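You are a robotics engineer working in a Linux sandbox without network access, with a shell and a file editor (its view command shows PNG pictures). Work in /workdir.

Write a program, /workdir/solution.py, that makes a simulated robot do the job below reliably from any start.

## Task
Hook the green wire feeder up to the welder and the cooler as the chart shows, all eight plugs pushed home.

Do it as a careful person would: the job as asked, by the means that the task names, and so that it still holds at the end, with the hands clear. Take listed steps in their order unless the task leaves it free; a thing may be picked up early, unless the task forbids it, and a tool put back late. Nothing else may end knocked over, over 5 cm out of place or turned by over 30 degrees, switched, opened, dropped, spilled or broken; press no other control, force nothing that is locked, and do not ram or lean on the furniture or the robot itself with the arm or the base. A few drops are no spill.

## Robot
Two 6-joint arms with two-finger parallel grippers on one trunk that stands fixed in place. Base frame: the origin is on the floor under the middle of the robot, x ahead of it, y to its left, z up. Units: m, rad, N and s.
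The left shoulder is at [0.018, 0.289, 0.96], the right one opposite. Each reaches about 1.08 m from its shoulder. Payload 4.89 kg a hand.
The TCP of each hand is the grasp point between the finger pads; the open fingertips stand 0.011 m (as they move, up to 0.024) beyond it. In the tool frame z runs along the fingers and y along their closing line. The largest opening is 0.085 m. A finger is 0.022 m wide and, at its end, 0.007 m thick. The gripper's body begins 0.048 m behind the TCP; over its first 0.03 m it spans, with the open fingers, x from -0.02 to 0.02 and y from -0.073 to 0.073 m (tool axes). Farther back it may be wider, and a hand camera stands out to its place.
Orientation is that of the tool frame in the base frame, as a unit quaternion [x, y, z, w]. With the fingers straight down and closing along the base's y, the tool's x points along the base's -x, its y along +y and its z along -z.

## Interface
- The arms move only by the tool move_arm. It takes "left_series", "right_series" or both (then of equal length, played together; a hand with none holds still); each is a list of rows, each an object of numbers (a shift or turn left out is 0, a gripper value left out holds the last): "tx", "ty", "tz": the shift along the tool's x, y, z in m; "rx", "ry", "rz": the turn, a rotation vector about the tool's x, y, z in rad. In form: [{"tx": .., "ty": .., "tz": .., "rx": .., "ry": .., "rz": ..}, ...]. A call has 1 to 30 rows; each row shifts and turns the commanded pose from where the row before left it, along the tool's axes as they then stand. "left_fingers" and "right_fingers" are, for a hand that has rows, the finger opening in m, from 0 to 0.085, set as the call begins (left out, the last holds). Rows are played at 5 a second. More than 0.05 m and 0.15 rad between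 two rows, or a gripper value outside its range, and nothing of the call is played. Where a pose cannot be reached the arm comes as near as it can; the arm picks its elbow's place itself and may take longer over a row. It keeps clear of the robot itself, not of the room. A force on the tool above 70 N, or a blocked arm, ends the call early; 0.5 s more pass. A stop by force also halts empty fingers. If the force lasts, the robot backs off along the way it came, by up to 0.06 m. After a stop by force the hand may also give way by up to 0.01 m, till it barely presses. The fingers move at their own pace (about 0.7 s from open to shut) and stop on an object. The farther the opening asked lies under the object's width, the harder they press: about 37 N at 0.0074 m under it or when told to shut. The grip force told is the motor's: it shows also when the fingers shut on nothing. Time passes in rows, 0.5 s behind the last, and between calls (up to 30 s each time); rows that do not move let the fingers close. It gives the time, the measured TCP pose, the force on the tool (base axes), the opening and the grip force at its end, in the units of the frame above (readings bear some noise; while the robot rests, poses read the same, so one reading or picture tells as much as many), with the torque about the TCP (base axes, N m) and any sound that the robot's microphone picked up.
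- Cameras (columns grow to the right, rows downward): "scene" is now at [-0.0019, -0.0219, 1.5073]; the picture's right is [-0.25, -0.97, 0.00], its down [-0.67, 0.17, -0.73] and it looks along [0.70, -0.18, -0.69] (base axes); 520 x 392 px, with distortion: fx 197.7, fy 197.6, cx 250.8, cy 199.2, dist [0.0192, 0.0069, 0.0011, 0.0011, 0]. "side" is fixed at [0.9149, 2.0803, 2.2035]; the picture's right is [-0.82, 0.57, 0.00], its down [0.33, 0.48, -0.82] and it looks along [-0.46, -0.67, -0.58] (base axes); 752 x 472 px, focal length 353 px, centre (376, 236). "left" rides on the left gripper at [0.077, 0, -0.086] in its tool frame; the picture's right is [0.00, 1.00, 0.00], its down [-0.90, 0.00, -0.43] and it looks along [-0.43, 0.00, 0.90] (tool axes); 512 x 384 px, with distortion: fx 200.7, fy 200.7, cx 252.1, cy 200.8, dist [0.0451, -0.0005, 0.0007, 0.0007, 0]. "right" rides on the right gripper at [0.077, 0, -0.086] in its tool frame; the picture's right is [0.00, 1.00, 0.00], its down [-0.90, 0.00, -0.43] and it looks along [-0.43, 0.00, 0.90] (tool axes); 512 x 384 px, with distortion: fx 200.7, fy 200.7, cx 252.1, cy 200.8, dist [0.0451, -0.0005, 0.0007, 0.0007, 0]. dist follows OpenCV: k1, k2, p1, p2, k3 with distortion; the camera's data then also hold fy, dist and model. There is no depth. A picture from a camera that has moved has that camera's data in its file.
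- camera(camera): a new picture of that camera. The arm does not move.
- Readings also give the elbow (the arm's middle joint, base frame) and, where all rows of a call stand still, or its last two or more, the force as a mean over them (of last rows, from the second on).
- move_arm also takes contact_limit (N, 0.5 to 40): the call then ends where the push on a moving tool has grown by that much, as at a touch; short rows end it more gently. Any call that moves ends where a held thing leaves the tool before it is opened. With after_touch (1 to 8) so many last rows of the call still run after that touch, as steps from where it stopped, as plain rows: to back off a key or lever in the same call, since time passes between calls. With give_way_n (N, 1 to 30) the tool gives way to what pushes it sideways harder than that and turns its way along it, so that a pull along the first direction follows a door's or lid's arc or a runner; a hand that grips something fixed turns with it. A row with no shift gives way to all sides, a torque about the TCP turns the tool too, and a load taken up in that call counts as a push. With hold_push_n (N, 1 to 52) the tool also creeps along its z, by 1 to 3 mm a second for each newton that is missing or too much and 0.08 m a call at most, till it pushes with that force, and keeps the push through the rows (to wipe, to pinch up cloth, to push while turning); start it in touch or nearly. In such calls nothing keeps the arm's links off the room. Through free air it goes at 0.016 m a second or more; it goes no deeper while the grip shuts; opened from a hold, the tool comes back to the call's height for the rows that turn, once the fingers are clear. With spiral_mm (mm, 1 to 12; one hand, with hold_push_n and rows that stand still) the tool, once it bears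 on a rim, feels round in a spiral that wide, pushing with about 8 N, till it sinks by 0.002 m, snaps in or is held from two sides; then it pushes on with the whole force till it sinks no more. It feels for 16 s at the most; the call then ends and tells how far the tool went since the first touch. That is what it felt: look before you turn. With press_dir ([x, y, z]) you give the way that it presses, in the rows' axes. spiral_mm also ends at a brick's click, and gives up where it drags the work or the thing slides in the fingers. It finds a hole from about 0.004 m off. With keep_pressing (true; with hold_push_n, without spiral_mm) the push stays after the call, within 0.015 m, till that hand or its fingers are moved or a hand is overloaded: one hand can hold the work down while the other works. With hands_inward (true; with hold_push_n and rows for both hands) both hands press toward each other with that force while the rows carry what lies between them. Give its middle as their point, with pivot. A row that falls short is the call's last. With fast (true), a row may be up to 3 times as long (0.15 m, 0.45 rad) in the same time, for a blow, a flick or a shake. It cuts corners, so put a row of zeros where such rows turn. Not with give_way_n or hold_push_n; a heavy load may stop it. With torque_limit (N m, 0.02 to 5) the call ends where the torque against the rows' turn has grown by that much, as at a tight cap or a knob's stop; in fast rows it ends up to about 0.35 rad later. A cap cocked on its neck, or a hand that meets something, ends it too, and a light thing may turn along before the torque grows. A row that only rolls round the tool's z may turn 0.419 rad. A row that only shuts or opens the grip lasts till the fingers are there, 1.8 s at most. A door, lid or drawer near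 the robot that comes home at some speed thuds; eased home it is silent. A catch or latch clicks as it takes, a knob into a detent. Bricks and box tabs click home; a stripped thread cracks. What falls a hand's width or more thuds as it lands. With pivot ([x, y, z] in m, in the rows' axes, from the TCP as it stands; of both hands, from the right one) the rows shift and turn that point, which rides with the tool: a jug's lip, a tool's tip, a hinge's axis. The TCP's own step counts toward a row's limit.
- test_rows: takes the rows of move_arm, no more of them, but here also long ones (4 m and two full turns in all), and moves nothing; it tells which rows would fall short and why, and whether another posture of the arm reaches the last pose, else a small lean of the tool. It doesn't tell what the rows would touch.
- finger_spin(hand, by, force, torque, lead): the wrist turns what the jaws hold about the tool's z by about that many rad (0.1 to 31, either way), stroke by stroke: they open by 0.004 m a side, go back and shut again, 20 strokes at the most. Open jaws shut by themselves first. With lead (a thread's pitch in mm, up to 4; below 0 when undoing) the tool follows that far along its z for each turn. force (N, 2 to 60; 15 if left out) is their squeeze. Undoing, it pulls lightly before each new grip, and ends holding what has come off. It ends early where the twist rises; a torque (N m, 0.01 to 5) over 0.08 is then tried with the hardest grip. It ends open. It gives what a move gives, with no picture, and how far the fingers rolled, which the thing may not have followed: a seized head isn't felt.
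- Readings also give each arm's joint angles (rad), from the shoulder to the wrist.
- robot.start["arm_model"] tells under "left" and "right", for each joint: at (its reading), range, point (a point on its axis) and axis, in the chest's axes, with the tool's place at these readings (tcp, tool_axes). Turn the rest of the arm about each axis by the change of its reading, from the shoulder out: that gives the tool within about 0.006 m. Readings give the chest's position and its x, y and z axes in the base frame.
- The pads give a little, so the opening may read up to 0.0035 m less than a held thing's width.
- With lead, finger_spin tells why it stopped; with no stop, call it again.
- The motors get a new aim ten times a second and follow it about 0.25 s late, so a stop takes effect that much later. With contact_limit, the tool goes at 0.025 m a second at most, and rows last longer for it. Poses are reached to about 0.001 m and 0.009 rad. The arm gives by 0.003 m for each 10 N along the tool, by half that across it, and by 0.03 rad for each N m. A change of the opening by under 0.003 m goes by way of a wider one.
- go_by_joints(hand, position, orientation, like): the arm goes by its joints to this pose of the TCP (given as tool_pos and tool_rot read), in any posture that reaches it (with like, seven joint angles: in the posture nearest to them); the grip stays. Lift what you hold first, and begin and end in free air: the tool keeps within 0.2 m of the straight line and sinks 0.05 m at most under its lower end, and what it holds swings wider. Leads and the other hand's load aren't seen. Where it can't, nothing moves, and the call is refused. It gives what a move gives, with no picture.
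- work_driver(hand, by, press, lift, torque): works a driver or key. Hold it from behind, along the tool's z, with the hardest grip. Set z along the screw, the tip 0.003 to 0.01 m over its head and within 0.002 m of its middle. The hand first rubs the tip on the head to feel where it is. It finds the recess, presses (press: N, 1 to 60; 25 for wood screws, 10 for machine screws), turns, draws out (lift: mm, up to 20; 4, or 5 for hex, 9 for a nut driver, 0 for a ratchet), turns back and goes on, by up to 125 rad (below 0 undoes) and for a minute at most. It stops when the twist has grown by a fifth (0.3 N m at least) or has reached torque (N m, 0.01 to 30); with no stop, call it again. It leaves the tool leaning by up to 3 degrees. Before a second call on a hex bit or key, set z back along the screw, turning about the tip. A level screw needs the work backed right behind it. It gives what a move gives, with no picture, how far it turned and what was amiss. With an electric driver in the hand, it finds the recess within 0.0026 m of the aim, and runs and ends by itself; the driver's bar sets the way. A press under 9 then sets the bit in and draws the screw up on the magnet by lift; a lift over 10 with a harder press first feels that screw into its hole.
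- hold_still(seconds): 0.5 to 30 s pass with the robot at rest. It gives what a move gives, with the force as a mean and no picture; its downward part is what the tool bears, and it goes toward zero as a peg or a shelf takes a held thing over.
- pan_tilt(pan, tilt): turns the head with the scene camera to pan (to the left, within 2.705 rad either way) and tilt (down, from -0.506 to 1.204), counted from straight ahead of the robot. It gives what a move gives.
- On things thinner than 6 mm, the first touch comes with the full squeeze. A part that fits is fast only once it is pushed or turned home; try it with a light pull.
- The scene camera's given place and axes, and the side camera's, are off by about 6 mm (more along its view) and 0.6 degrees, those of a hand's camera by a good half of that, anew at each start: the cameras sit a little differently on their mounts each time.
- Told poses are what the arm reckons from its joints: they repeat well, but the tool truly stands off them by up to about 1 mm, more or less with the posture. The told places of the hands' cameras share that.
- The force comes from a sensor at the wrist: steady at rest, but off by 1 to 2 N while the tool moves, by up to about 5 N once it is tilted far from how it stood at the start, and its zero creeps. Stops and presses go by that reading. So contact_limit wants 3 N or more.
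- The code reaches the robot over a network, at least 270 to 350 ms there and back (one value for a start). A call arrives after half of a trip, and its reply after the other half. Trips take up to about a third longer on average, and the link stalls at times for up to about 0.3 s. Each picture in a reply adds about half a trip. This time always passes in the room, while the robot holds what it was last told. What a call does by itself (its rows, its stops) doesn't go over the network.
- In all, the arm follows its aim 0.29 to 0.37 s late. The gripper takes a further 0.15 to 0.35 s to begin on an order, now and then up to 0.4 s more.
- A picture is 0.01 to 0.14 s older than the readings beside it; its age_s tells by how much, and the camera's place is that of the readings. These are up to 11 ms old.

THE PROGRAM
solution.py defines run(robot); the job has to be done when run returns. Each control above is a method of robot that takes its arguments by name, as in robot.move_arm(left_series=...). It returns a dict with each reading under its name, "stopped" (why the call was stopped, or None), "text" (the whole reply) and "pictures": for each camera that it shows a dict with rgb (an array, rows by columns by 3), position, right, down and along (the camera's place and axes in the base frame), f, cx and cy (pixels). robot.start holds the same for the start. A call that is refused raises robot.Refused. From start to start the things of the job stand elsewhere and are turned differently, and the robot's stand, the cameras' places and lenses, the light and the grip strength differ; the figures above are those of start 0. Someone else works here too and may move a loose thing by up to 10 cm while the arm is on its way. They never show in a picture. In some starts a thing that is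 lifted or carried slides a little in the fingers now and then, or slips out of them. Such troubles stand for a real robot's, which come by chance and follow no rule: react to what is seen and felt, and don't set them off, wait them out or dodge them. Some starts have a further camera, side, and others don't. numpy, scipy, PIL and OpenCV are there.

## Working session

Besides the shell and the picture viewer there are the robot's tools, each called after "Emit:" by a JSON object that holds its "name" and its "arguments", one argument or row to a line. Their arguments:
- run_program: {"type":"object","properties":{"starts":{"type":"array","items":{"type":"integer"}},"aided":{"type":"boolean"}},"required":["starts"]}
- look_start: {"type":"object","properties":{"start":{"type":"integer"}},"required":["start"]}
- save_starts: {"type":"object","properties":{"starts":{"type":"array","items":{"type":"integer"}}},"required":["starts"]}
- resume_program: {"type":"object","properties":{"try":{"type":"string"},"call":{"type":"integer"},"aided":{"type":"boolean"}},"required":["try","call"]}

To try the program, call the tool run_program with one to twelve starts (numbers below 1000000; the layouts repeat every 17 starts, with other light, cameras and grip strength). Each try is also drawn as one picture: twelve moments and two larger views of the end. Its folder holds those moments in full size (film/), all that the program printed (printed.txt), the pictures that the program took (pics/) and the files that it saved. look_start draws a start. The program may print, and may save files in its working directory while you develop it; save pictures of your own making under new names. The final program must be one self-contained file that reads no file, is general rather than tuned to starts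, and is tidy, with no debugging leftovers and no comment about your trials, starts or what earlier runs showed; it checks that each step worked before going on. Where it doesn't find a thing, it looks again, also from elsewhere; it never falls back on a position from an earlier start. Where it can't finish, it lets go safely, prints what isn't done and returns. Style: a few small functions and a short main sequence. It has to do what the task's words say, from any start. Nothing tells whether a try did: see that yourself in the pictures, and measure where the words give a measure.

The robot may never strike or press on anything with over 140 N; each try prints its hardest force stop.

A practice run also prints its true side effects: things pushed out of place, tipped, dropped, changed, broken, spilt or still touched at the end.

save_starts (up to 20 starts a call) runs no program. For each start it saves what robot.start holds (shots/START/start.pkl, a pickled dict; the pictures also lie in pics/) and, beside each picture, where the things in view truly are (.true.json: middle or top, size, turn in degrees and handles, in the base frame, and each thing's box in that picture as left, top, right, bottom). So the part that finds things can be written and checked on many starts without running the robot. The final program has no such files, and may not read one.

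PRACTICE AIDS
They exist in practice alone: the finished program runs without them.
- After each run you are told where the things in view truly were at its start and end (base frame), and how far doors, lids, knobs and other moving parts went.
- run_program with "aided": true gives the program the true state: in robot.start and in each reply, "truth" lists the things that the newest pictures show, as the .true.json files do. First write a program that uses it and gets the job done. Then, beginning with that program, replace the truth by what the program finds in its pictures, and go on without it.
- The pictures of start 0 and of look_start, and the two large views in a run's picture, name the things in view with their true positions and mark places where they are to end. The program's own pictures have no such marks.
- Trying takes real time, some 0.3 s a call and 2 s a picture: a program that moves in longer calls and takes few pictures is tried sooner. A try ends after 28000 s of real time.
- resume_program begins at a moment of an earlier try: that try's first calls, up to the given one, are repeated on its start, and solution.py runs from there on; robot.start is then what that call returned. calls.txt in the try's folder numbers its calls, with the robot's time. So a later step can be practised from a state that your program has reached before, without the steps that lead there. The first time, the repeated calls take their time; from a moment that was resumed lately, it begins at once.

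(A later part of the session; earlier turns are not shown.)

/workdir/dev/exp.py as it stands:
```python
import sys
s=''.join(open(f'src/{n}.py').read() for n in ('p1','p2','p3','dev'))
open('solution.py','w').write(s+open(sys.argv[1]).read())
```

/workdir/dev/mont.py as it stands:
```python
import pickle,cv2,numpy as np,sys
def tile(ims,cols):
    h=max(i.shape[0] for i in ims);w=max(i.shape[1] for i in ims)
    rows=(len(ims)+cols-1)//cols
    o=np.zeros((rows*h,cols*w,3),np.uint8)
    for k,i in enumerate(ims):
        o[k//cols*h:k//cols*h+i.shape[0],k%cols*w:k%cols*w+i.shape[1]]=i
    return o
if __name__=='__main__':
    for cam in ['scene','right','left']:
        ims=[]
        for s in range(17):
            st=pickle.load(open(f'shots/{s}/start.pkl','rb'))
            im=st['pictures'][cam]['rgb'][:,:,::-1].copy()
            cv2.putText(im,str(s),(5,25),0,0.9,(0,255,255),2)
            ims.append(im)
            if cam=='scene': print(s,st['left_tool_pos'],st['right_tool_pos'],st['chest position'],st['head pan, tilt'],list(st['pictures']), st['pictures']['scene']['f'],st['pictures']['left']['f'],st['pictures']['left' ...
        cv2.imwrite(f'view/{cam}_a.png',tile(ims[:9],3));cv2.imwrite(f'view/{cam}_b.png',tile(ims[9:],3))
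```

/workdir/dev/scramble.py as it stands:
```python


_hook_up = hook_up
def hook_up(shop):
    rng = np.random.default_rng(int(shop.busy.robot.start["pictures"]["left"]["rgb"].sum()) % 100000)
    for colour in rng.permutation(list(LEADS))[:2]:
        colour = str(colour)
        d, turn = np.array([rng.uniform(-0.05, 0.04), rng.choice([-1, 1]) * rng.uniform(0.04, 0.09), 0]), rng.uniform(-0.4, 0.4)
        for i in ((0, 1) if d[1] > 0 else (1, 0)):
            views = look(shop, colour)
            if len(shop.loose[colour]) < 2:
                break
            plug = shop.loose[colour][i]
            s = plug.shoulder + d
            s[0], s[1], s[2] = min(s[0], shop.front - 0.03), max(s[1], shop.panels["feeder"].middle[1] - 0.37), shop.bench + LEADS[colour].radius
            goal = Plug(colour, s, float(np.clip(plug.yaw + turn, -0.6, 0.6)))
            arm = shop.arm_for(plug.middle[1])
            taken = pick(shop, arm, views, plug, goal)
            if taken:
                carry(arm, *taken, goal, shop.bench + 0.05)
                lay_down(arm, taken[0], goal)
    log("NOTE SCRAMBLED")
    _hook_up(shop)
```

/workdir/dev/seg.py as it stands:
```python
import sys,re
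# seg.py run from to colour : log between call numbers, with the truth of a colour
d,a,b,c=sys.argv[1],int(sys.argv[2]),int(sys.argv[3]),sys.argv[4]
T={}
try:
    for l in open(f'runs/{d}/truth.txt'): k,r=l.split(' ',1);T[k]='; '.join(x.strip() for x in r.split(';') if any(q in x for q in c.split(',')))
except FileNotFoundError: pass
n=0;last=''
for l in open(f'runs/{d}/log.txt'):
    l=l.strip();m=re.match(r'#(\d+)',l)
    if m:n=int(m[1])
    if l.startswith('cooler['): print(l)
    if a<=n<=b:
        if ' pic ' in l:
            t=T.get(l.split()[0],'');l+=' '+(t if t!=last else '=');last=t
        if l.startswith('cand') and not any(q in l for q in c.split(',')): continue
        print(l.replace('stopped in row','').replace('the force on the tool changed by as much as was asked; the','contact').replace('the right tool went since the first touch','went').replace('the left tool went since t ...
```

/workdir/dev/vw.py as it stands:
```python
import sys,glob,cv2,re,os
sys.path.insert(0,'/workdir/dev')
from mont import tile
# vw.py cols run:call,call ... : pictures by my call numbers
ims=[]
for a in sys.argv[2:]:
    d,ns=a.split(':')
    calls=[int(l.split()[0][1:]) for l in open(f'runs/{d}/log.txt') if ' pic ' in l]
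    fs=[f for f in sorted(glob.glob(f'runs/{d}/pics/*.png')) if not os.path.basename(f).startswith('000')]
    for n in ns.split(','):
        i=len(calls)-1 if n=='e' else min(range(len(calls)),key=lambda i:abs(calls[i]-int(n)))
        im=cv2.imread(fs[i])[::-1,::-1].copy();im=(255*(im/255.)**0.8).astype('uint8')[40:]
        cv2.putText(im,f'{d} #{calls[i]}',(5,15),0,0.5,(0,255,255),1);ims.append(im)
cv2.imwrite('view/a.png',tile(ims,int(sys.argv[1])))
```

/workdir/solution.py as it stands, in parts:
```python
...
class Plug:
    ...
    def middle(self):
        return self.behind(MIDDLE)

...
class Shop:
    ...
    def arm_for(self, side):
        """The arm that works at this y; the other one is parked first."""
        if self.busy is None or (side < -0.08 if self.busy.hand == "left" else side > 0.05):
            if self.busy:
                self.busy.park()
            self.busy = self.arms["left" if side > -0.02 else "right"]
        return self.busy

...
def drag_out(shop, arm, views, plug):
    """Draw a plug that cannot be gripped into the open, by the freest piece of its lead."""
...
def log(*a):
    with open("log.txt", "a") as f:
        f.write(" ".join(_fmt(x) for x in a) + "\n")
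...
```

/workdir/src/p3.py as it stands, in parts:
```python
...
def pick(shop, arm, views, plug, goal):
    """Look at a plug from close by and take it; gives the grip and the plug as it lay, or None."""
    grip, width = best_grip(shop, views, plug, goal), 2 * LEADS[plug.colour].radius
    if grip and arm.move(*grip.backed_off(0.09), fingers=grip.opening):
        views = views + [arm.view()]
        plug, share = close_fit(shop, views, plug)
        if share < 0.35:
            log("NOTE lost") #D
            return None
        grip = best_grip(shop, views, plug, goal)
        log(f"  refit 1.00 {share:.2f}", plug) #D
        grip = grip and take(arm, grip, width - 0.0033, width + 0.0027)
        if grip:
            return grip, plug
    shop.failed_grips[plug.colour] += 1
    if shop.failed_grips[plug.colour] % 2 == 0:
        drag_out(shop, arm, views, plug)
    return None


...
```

Emit:
{"name": "resume_program", "arguments": {
  "try": "024_start95",
  "call": 96,
  "aided": true
}}

```text
start 95: the program ran to its end; ended at 554 s after 163 calls; force stops 0; side effects: none; picture: runs/025_start95/film.png
truly, at the start (base frame, m): black power lead middle [0.716, -0.399, 0.747]; black plug middle [0.82, -0.377, 0.752], turned -112.0 degrees; black plug middle [0.775, -0.488, 0.752], turned -112.0 degrees; yellow control lead middle [0.634, -0.479, 0.744]; yellow plug middle [0.725, -0.323, 0.749], turned -76.0 degrees; yellow plug middle [0.787, -0.576, 0.749], turned -76.0 degrees; blue hose middle [0.706, -0.079, 0.745]; blue plug middle [0.781, -0.002, 0.748], turned -79.0 degrees; blue plug middle [0.805, -0.12, 0.748], turned -78.0 degrees; red hose middle [0.653, -0.039, 0.745]; red plug middle [0.8, 0.061, 0.748], turned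 -100.0 degrees; red plug middle [0.754, -0.185, 0.748], turned -100.0 degrees
truly, at the end (base frame, m): black power lead middle [0.791, -0.409, 0.795]; black plug middle [0.872, -0.356, 0.802], turned -92.0 degrees; black plug middle [0.889, -0.463, 0.801], turned -92.0 degrees; yellow control lead middle [0.75, -0.405, 0.773]; yellow plug middle [0.87, -0.287, 0.802], turned -90.0 degrees; yellow plug middle [0.881, -0.528, 0.802], turned -94.0 degrees; blue hose middle [0.781, -0.092, 0.798]; blue plug middle [0.867, -0.031, 0.802], turned -92.0 degrees; blue plug middle [0.872, -0.153, 0.802], turned -90.0 degrees; red hose middle [0.745, -0.092, 0.785]; red plug middle [0.869, 0.034, 0.801], turned -91.0 degrees; red plug middle [0.872, -0.219, 0.801], turned -90.0 degrees
All eight plugs are home.
```

```bash
cd /workdir; python dev/sum.py 025 | cut -c1-200; python dev/vw.py 4 025_start95:14,22,26,30
```

```text
== runs/025_start95
 joined True False outer first
red1 t240 #13 y-9 gap17 a-0.8 P28!(0,-0.5)
blue2 t283 #33 y10 gap17 GRIP35.4 a-1.5 P28!(1,-0.6)
blue1 t324 #53 y15 gap16 a-0.8 P28!(-1,-0.5)
black2 t375 #79 y-23 gap25 a-1.2 P28!(0,-0.6)
black1 t416 #99 y-31 gap23 a0.5 P28!(-0,-0.3)
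yellow2 t458 #119 y20 gap19 a0.5 P28!(0,0.2)
yellow1 t499 #139 y-24 gap19 a0.5 P28!(0,-0.3)
```

```bash
cd /workdir; cp dev/scramble.py dev/scramble2.py; cat >> dev/scramble2.py <<'E'


_plug_in = plug_in
_forced = [0]
def plug_in(shop, views, plug, machine):
    if _forced[0] < 2 and int(plug.shoulder[0] * 1e6) % 4 == 0:
        _forced[0] += 1
        log("NOTE FORCED")
        drag_out(shop, shop.arm_for(plug.middle[1]), views, plug)
        return False
    return _plug_in(shop, views, plug, machine)
E
python dev/exp.py dev/scramble2.py; python -c "compile(open('solution.py').read(),'s','exec')"
```

```text
(no output)
```

Emit:
{"name": "run_program", "arguments": {
  "starts": [85,87,86,89,91,94,97,98],
  "aided": true
}}

```text
start 85: the program ran to its end; ended at 726 s after 309 calls; force stops 0; side effects: none; picture: runs/026_start85/film.png
truly, at the start (base frame, m): black power lead middle [0.675, -0.314, 0.747]; black plug middle [0.758, -0.246, 0.752], turned -85.0 degrees; black plug middle [0.768, -0.366, 0.752], turned -85.0 degrees; yellow control lead middle [0.678, -0.352, 0.744]; yellow plug middle [0.758, -0.189, 0.749], turned -72.0 degrees; yellow plug middle [0.838, -0.436, 0.749], turned -72.0 degrees; blue hose middle [0.688, 0.086, 0.745]; blue plug middle [0.774, 0.149, 0.748], turned -88.0 degrees; blue plug middle [0.778, 0.029, 0.748], turned -88.0 degrees; red hose middle [0.655, 0.047, 0.745]; red plug middle [0.752, 0.196, 0.748], turned -78.0 degrees; red plug middle [0.804, -0.048, 0.748], turned -78.0 degrees
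truly, at the end (base frame, m): black power lead middle [0.8, -0.264, 0.794]; black plug middle [0.872, -0.206, 0.802], turned -92.0 degrees; black plug middle [0.905, -0.32, 0.801], turned -95.0 degrees; yellow control lead middle [0.76, -0.257, 0.768]; yellow plug middle [0.87, -0.137, 0.801], turned -90.0 degrees; yellow plug middle [0.895, -0.385, 0.8], turned -96.0 degrees; blue hose middle [0.796, 0.063, 0.796]; blue plug middle [0.897, 0.118, 0.802], turned -90.0 degrees; blue plug middle [0.872, -0.003, 0.801], turned -90.0 degrees; red hose middle [0.759, 0.059, 0.784]; red plug middle [0.897, 0.184, 0.801], turned -90.0 degrees; red plug middle [0.872, -0.069, 0.801], turned -90.0 degrees
All eight plugs are home.

start 87: the program ran to its end; ended at 706 s after 303 calls; force stops 0; side effects: none; picture: runs/026_start87/film.png
truly, at the start (base frame, m): black power lead middle [0.697, -0.366, 0.747]; black plug middle [0.779, -0.297, 0.752], turned -84.0 degrees; black plug middle [0.792, -0.417, 0.752], turned -84.0 degrees; yellow control lead middle [0.677, -0.381, 0.744]; yellow plug middle [0.783, -0.234, 0.749], turned -82.0 degrees; yellow plug middle [0.819, -0.492, 0.749], turned -82.0 degrees; blue hose middle [0.694, 0.057, 0.745]; blue plug middle [0.795, 0.091, 0.748], turned -106.0 degrees; blue plug middle [0.763, -0.025, 0.748], turned -106.0 degrees; red hose middle [0.643, 0.051, 0.745]; red plug middle [0.779, 0.166, 0.748], turned -94.0 degrees; red plug middle [0.76, -0.083, 0.748], turned -94.0 degrees
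truly, at the end (base frame, m): black power lead middle [0.78, -0.317, 0.797]; black plug middle [0.872, -0.257, 0.802], turned -90.0 degrees; black plug middle [0.866, -0.379, 0.802], turned -88.0 degrees; yellow control lead middle [0.746, -0.316, 0.775]; yellow plug middle [0.87, -0.187, 0.802], turned -91.0 degrees; yellow plug middle [0.866, -0.445, 0.802], turned -88.0 degrees; blue hose middle [0.779, -0.003, 0.797]; blue plug middle [0.864, 0.063, 0.801], turned -83.0 degrees; blue plug middle [0.871, -0.054, 0.802], turned -88.0 degrees; red hose middle [0.736, -0.006, 0.784]; red plug middle [0.854, 0.128, 0.801], turned -82.0 degrees; red plug middle [0.872, -0.119, 0.801], turned -90.0 degrees
All eight plugs are home.

start 86: the program ran to its end; ended at 697 s after 300 calls; force stops 0; side effects: none; picture: runs/026_start86/film.png
truly, at the start (base frame, m): black power lead middle [0.677, -0.288, 0.747]; black plug middle [0.776, -0.247, 0.752], turned -102.0 degrees; black plug middle [0.752, -0.365, 0.752], turned -101.0 degrees; yellow control lead middle [0.613, -0.285, 0.74]; yellow plug middle [0.735, -0.154, 0.749], turned -89.0 degrees; yellow plug middle [0.741, -0.41, 0.749], turned -89.0 degrees; blue hose middle [0.661, -0.029, 0.745]; blue plug middle [0.75, 0.03, 0.748], turned -91.0 degrees; blue plug middle [0.749, -0.09, 0.748], turned -91.0 degrees; red hose middle [0.698, 0.056, 0.748]; red plug middle [0.797, 0.214, 0.748], turned -73.0 degrees; red plug middle [0.844, -0.046, 0.748], turned -80.0 degrees
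truly, at the end (base frame, m): black power lead middle [0.778, -0.262, 0.796]; black plug middle [0.869, -0.208, 0.802], turned -94.0 degrees; black plug middle [0.864, -0.326, 0.802], turned -92.0 degrees; yellow control lead middle [0.744, -0.259, 0.771]; yellow plug middle [0.87, -0.139, 0.801], turned -93.0 degrees; yellow plug middle [0.859, -0.392, 0.801], turned -92.0 degrees; blue hose middle [0.78, 0.045, 0.797]; blue plug middle [0.86, 0.107, 0.802], turned -84.0 degrees; blue plug middle [0.879, -0.006, 0.801], turned -91.0 degrees; red hose middle [0.735, 0.043, 0.786]; red plug middle [0.851, 0.172, 0.801], turned -83.0 degrees; red plug middle [0.876, -0.072, 0.801], turned -91.0 degrees
All eight plugs are home.

start 89: the program ran to its end; ended at 651 s after 298 calls; force stops 0; side effects: none; picture: runs/026_start89/film.png
truly, at the start (base frame, m): black power lead middle [0.702, -0.453, 0.747]; black plug middle [0.781, -0.38, 0.752], turned -82.0 degrees; black plug middle [0.799, -0.499, 0.752], turned -81.0 degrees; yellow control lead middle [0.619, -0.457, 0.742]; yellow plug middle [0.727, -0.313, 0.749], turned -83.0 degrees; yellow plug middle [0.76, -0.569, 0.749], turned -83.0 degrees; blue hose middle [0.725, -0.038, 0.745]; blue plug middle [0.831, -0.029, 0.748], turned -119.0 degrees; blue plug middle [0.773, -0.134, 0.748], turned -119.0 degrees; red hose middle [0.677, -0.084, 0.745]; red plug middle [0.81, 0.034, 0.748], turned -93.0 degrees; red plug middle [0.796, -0.216, 0.748], turned -93.0 degrees
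truly, at the end (base frame, m): black power lead middle [0.784, -0.414, 0.795]; black plug middle [0.872, -0.356, 0.802], turned -91.0 degrees; black plug middle [0.873, -0.471, 0.801], turned -87.0 degrees; yellow control lead middle [0.75, -0.413, 0.772]; yellow plug middle [0.87, -0.287, 0.801], turned -89.0 degrees; yellow plug middle [0.874, -0.537, 0.802], turned -87.0 degrees; blue hose middle [0.793, -0.091, 0.797]; blue plug middle [0.892, -0.029, 0.802], turned -84.0 degrees; blue plug middle [0.872, -0.153, 0.801], turned -89.0 degrees; red hose middle [0.752, -0.096, 0.784]; red plug middle [0.884, 0.036, 0.802], turned -83.0 degrees; red plug middle [0.872, -0.219, 0.801], turned -90.0 degrees
All eight plugs are home.

start 91: the program ran to its end; ended at 994 s after 434 calls; force stops 0; side effects: none; picture: runs/026_start91/film.png
truly, at the start (base frame, m): black power lead middle [0.724, -0.436, 0.747]; black plug middle [0.797, -0.357, 0.752], turned -77.0 degrees; black plug middle [0.824, -0.475, 0.752], turned -77.0 degrees; yellow control lead middle [0.672, -0.439, 0.744]; yellow plug middle [0.78, -0.294, 0.749], turned -83.0 degrees; yellow plug middle [0.813, -0.552, 0.749], turned -83.0 degrees; blue hose middle [0.66, -0.041, 0.745]; blue plug middle [0.742, 0.028, 0.748], turned -84.0 degrees; blue plug middle [0.755, -0.091, 0.748], turned -84.0 degrees; red hose middle [0.629, -0.053, 0.744]; red plug middle [0.754, 0.073, 0.748], turned -89.0 degrees; red plug middle [0.757, -0.176, 0.748], turned -89.0 degrees
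truly, at the end (base frame, m): black power lead middle [0.79, -0.359, 0.794]; black plug middle [0.865, -0.301, 0.802], turned -93.0 degrees; black plug middle [0.892, -0.415, 0.801], turned -92.0 degrees; yellow control lead middle [0.752, -0.353, 0.775]; yellow plug middle [0.866, -0.231, 0.802], turned -93.0 degrees; yellow plug middle [0.886, -0.481, 0.801], turned -92.0 degrees; blue hose middle [0.781, -0.041, 0.798]; blue plug middle [0.867, 0.016, 0.801], turned -92.0 degrees; blue plug middle [0.874, -0.098, 0.802], turned -91.0 degrees; red hose middle [0.793, -0.046, 0.846]; red plug middle [0.866, 0.083, 0.801], turned -93.0 degrees; red plug middle [0.87, -0.164, 0.801], turned -92.0 degrees
All eight plugs are home.

start 94: the program ran to its end; ended at 702 s after 299 calls; force stops 0; side effects: none; picture: runs/026_start94/film.png
truly, at the start (base frame, m): black power lead middle [0.692, -0.471, 0.747]; black plug middle [0.775, -0.403, 0.752], turned -85.0 degrees; black plug middle [0.786, -0.523, 0.752], turned -85.0 degrees; yellow control lead middle [0.692, -0.462, 0.744]; yellow plug middle [0.807, -0.32, 0.749], turned -81.0 degrees; yellow plug middle [0.831, -0.578, 0.749], turned -88.0 degrees; blue hose middle [0.763, -0.029, 0.745]; blue plug middle [0.867, -0.006, 0.748], turned -112.0 degrees; blue plug middle [0.822, -0.118, 0.748], turned -112.0 degrees; red hose middle [0.644, -0.125, 0.745]; red plug middle [0.713, 0.038, 0.748], turned -67.0 degrees; red plug middle [0.809, -0.192, 0.748], turned -67.0 degrees
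truly, at the end (base frame, m): black power lead middle [0.794, -0.418, 0.796]; black plug middle [0.886, -0.361, 0.802], turned -89.0 degrees; black plug middle [0.882, -0.476, 0.801], turned -88.0 degrees; yellow control lead middle [0.756, -0.42, 0.774]; yellow plug middle [0.88, -0.292, 0.801], turned -87.0 degrees; yellow plug middle [0.88, -0.542, 0.802], turned -89.0 degrees; blue hose middle [0.808, -0.091, 0.798]; blue plug middle [0.914, -0.035, 0.802], turned -88.0 degrees; blue plug middle [0.875, -0.157, 0.802], turned -88.0 degrees; red hose middle [0.771, -0.097, 0.784]; red plug middle [0.912, 0.031, 0.801], turned -88.0 degrees; red plug middle [0.878, -0.224, 0.801], turned -87.0 degrees
All eight plugs are home.

start 97: the program ran to its end; ended at 717 s after 314 calls; force stops 0; side effects: none; picture: runs/026_start97/film.png
truly, at the start (base frame, m): black power lead middle [0.724, -0.46, 0.747]; black plug middle [0.775, -0.366, 0.752], turned -63.0 degrees; black plug middle [0.831, -0.472, 0.752], turned -62.0 degrees; yellow control lead middle [0.68, -0.441, 0.744]; yellow plug middle [0.804, -0.309, 0.749], turned -89.0 degrees; yellow plug middle [0.808, -0.569, 0.749], turned -89.0 degrees; blue hose middle [0.685, -0.017, 0.745]; blue plug middle [0.775, 0.041, 0.748], turned -91.0 degrees; blue plug middle [0.773, -0.079, 0.748], turned -91.0 degrees; red hose middle [0.666, 0.033, 0.745]; red plug middle [0.832, 0.096, 0.748], turned -114.0 degrees; red plug middle [0.731, -0.133, 0.748], turned -114.0 degrees
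truly, at the end (base frame, m): black power lead middle [0.805, -0.363, 0.794]; black plug middle [0.872, -0.306, 0.802], turned -91.0 degrees; black plug middle [0.916, -0.41, 0.801], turned -92.0 degrees; yellow control lead middle [0.764, -0.357, 0.773]; yellow plug middle [0.87, -0.237, 0.802], turned -90.0 degrees; yellow plug middle [0.908, -0.475, 0.802], turned -94.0 degrees; blue hose middle [0.793, -0.047, 0.794]; blue plug middle [0.892, 0.02, 0.801], turned -79.0 degrees; blue plug middle [0.872, -0.103, 0.802], turned -89.0 degrees; red hose middle [0.767, -0.042, 0.792]; red plug middle [0.879, 0.086, 0.802], turned -81.0 degrees; red plug middle [0.872, -0.17, 0.801], turned -88.0 degrees
All eight plugs are home.

start 98: the program ran to its end; ended at 762 s after 339 calls; force stops 0; side effects: none; picture: runs/026_start98/film.png
truly, at the start (base frame, m): black power lead middle [0.702, -0.361, 0.747]; black plug middle [0.788, -0.298, 0.752], turned -88.0 degrees; black plug middle [0.792, -0.418, 0.752], turned -88.0 degrees; yellow control lead middle [0.694, -0.379, 0.744]; yellow plug middle [0.823, -0.251, 0.749], turned -91.0 degrees; yellow plug middle [0.817, -0.511, 0.749], turned -91.0 degrees; blue hose middle [0.697, 0.032, 0.745]; blue plug middle [0.775, 0.105, 0.748], turned -81.0 degrees; blue plug middle [0.793, -0.014, 0.748], turned -81.0 degrees; red hose middle [0.655, 0.062, 0.745]; red plug middle [0.802, 0.162, 0.748], turned -101.0 degrees; red plug middle [0.756, -0.084, 0.748], turned -100.0 degrees
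truly, at the end (base frame, m): black power lead middle [0.783, -0.311, 0.796]; black plug middle [0.872, -0.256, 0.802], turned -92.0 degrees; black plug middle [0.872, -0.369, 0.801], turned -89.0 degrees; yellow control lead middle [0.746, -0.31, 0.775]; yellow plug middle [0.87, -0.187, 0.802], turned -90.0 degrees; yellow plug middle [0.87, -0.435, 0.802], turned -90.0 degrees; blue hose middle [0.798, 0.0, 0.796]; blue plug middle [0.902, 0.06, 0.801], turned -80.0 degrees; blue plug middle [0.871, -0.054, 0.802], turned -88.0 degrees; red hose middle [0.752, -0.006, 0.784]; red plug middle [0.888, 0.124, 0.801], turned -79.0 degrees; red plug middle [0.872, -0.12, 0.801], turned -89.0 degrees
All eight plugs are home.
```

```bash
cd /workdir; python dev/sum.py 026 | grep -E '==|drag|short|P28-|lost|nogrip|reopen|<#|pull' | sed -E 's/ t[0-9]+//g; s/GRIP[0-9.]+//g; s/ g\([^)]*\)//g; s/\[0[^]]*\]//' | cut -c1-150 | tr '\n' '|' | sed 's/|== /\n/g'; echo; python dev/vw.py 2 026_start91:e 026_start97:e
```

```text
== runs/026_start85|red1 FORCED drag n5 r0.1  gap7|black1 #252 y-42 gap26 a1.5 P28-(-15,-5.5) P28-(-11,-6.0) P28-(-3,-6.8) PR0-(4,-11.5) PR-5-(13,-14.7)
runs/026_start86| #20 y-0 gap17 lift 0.1 True #35 y-23 short2.1 gap17 nogrip #54 y1 gap18 SCRAMBLED joined True False outer first|red2 FORCED drag n1 r7.0 [ 0.776 -0.007  0.772] short9.5|red2 FORCED drag n1 r7.5 [ 0.775 -0.004  0.769] short8.7|red1 #111 y25 gap17 a1.2 P28-(-13,-0.8) P28-(-13,-1.0) P28!(2,0.9)|black1 #207 y-50 gap25 a-0.5 P28-(-23,-1.4) P28-(-22,-1.8) P28-(-22,-1.2)
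runs/026_start87|blue1 FORCED drag n8 r0.1  gap7|red2 FORCED drag n6 r0.1 [ 0.701 -0.08   0.767] gap7
runs/026_start89|black2 FORCED drag n8 r0.3 [ 0.708 -0.396  0.766] gap9
runs/026_start91|red1 nogrip|blue2 lift -1.6 True #138 y5 p11 gap17  a-1.0 P28-(9,1.0) PR0-(14,0.1)|blue2 FORCED drag n8 r0.3  gap7 |blue2 lift 5.1 True #172 y9 gap17  a0.2 P28-(5,-1.0) PR0-(12,-4.6)|black2 lift 0.1 True #215 y10 gap25 a-1.0 P28-(-13,-1.1) P28-(-10,-5.1) PR0-(-6,-9.1) PR-5-(-1,-12.6) PR-5-(3,-15.0) PR10-(3,-12.0) PR6-(3,-8.3) P28-(|blue2 lift -1.8 True #346 y7 p-13 gap17  a0.0 P28-(4,-5.3) PR0-(13,-4.4)|blue1 #388 y17 gap16 a0.0 P28-(5,-0.5) PR0-(20,0.5)
runs/026_start94|blue2 FORCED drag n8 r0.6 [ 0.752 -0.089  0.766] gap7 |blue2 FORCED drag n8 r0.2 [ 0.718 -0.138  0.766] gap7 
runs/026_start97|red1 FORCED drag n8 r1.2  gap7|red1 lift 8.0 True #124 y21 gap16 a0.2 P28-(5,-1.1) PR0-(10,-4.7) PR-5-(16,-7.2)
runs/026_start98|red1 lift 4.5 True #112 y-8 short13.2|red1 ROOM blue lift 1.1 True #121 y2 short5.5|red1 ROOM blue #130 y-0 short4.8 drag n3 r13.1 |red1 ROOM blue #139 y2 short5.2|blue1 FORCED drag n8 r2.3 [ 0.754 -0.031  0.784] gap7|black1 FORCED drag n8 r1.1 [ 0.724 -0.298  0.779] gap9|
```

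View /workdir/view/a.png

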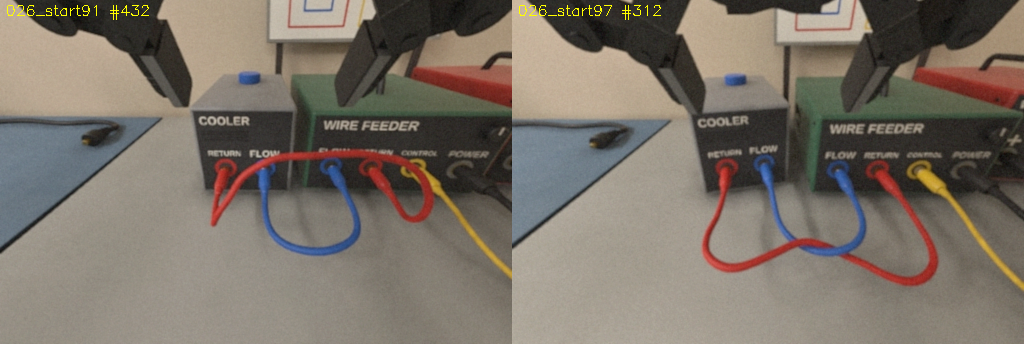

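```bash
cd /workdir; for r in 91:138:blue 91:172:blue 91:215:black 91:346:blue 91:388:blue 85:252:black 86:207:black 86:111:red 97:124:red; do IFS=: read s k c <<< $r; echo "-- $r"; python dev/seg.py 026_start$s $k $((k+8)) $c | grep -E 'pic|grip|refit' | sed -E 's/ pic (right|left)//; s/ soft.*//; s/refit 1.00//; s/(blue|black|red) ?//g' | tr '\n' '|' | cut -c1-330; echo; done
```

```text
-- 91:138:blue
#138 [0.743, 0.03, 0.748] 3 0; [0.754, -0.089, 0.748] 3 0|grip (0.34, 0.006, 0.0, 0.01, 0.004) risk 3.7| 0.89 [0.7522 -0.0888 0.7512 yaw 5 pitch 11]|#145 [0.845, 0.01, 0.751] -3 8; [0.846, -0.095, 0.797] -2 11|

-- 91:172:blue
#172 [0.699, 0.034, 0.759] 10 -9; [0.735, -0.062, 0.752] 22 7|grip (0.42, -0.008, 0.0, 0.01, 0.0015) risk 0.7| 0.78 [0.7159 0.0372 0.7518 yaw 9 pitch 0]|#179 [0.822, 0.017, 0.806] -2 -8; [0.822, -0.097, 0.75] -2 6|

-- 91:215:black
#215 [0.766, -0.421, 0.753] 10 3; [0.798, -0.524, 0.752] 17 0|grip (0.42, 0.0, 0.0, 0.01, 0.01) risk 0.0| 0.83 [0.7683 -0.4213 0.7549 yaw 10 pitch -9]|#222 [0.836, -0.299, 0.798] -2 -7; [0.78, -0.463, 0.752] -36 0|

-- 91:346:blue
#346 [0.698, 0.032, 0.748] 7 0; [0.71, -0.097, 0.748] 2 0|grip (0.72, -0.008, -0.22, 0.01, 0.01) risk 0.2| 0.78 [0.7015 0.0331 0.7490 yaw 7 pitch -13]|#353 [0.836, 0.018, 0.798] 0 -12; [0.824, -0.123, 0.748] -12 0|

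-- 91:388:blue
#388 [0.854, 0.044, 0.748] 16 0; [0.874, -0.098, 0.801] -2 -1|grip (0.72, 0.0, 0.22, 0.01, 0.01) risk 0.1| 1.00 [0.8532 0.0442 0.7518 yaw 17 pitch -0]|#395 [0.838, 0.016, 0.794] -5 -1; [0.874, -0.098, 0.802] -1 0|

-- 85:252:black
#252 [0.872, -0.207, 0.802] 0 -1; [0.787, -0.365, 0.752] -41 0|grip (0.52, -0.014, -0.22, 0.01, 0.004) risk 5.0| 1.00 [0.7835 -0.3632 0.7520 yaw -42 pitch -0]|#259 [0.872, -0.206, 0.802] -2 0; [0.881, -0.317, 0.8] 0 -13|

-- 86:207:black
#207 [0.869, -0.209, 0.802] -4 -1; [0.77, -0.365, 0.752] -48 0|grip (0.72, -0.008, -0.22, 0.01, 0.004) risk 0.8| 0.89 [0.7661 -0.3603 0.7546 yaw -50 pitch -0]|#214 [0.869, -0.208, 0.802] -4 0; [0.843, -0.326, 0.798] 1 -9|

-- 86:111:red
#111 [0.851, 0.172, 0.801] 7 -2; [0.83, 0.014, 0.748] 26 0|grip (0.42, -0.008, 0.0, 0.01, 0.01) risk 1.1| 1.00 [0.8317 0.0133 0.7508 yaw 25 pitch 0]|#118 [0.851, 0.172, 0.801] 7 -2; [0.849, -0.072, 0.796] -5 0|

-- 97:124:red
#124 [0.766, 0.089, 0.755] 21 10; [0.872, -0.169, 0.801] 0 -2|grip (0.42, 0.0, 0.0, 0.01, 0.01) risk 0.1| 0.94 [0.7659 0.0878 0.7564 yaw 21 pitch -9]|#131 [0.836, 0.075, 0.806] 11 -15; [0.872, -0.169, 0.801] 0 -2|
```

```bash
cd /workdir && ls && wc -l src/*.py && cat build.py && grep -n "hover" src/*.py
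```

```text
build.py
dev
pics
runs
shots
solution.py
src
src_v1
src_v2
start0
view
   40 src/dev.py
  451 src/p1.py
   72 src/p2.py
  481 src/p3.py
 1044 total
import sys,re
dev=len(sys.argv)<2 or sys.argv[1]!='final'
s=''.join(open(f'src/{n}.py').read() for n in ('p1','p2','p3'))
if dev: s+=open('src/dev.py').read()
else: s=''.join(l for l in s.splitlines(True) if not l.rstrip().endswith('#D'))
open('solution.py','w').write(s)
compile(s,'solution.py','exec');print(len(s.splitlines()),'lines')
src/p3.py:235:    A plug that rolls between two views seems to hover, so that is believed only of a good fit or after a miss.
src/p3.py:239:    hovers = lift > 0.004 or abs(plug.pitch) > 0.14
src/p3.py:240:    log(f"  lift {lift * 1e3:.1f} {hovers}") #D
src/p3.py:241:    if not (hovers and (share > 0.85 or shop.misses[plug.colour] % 2)):
```

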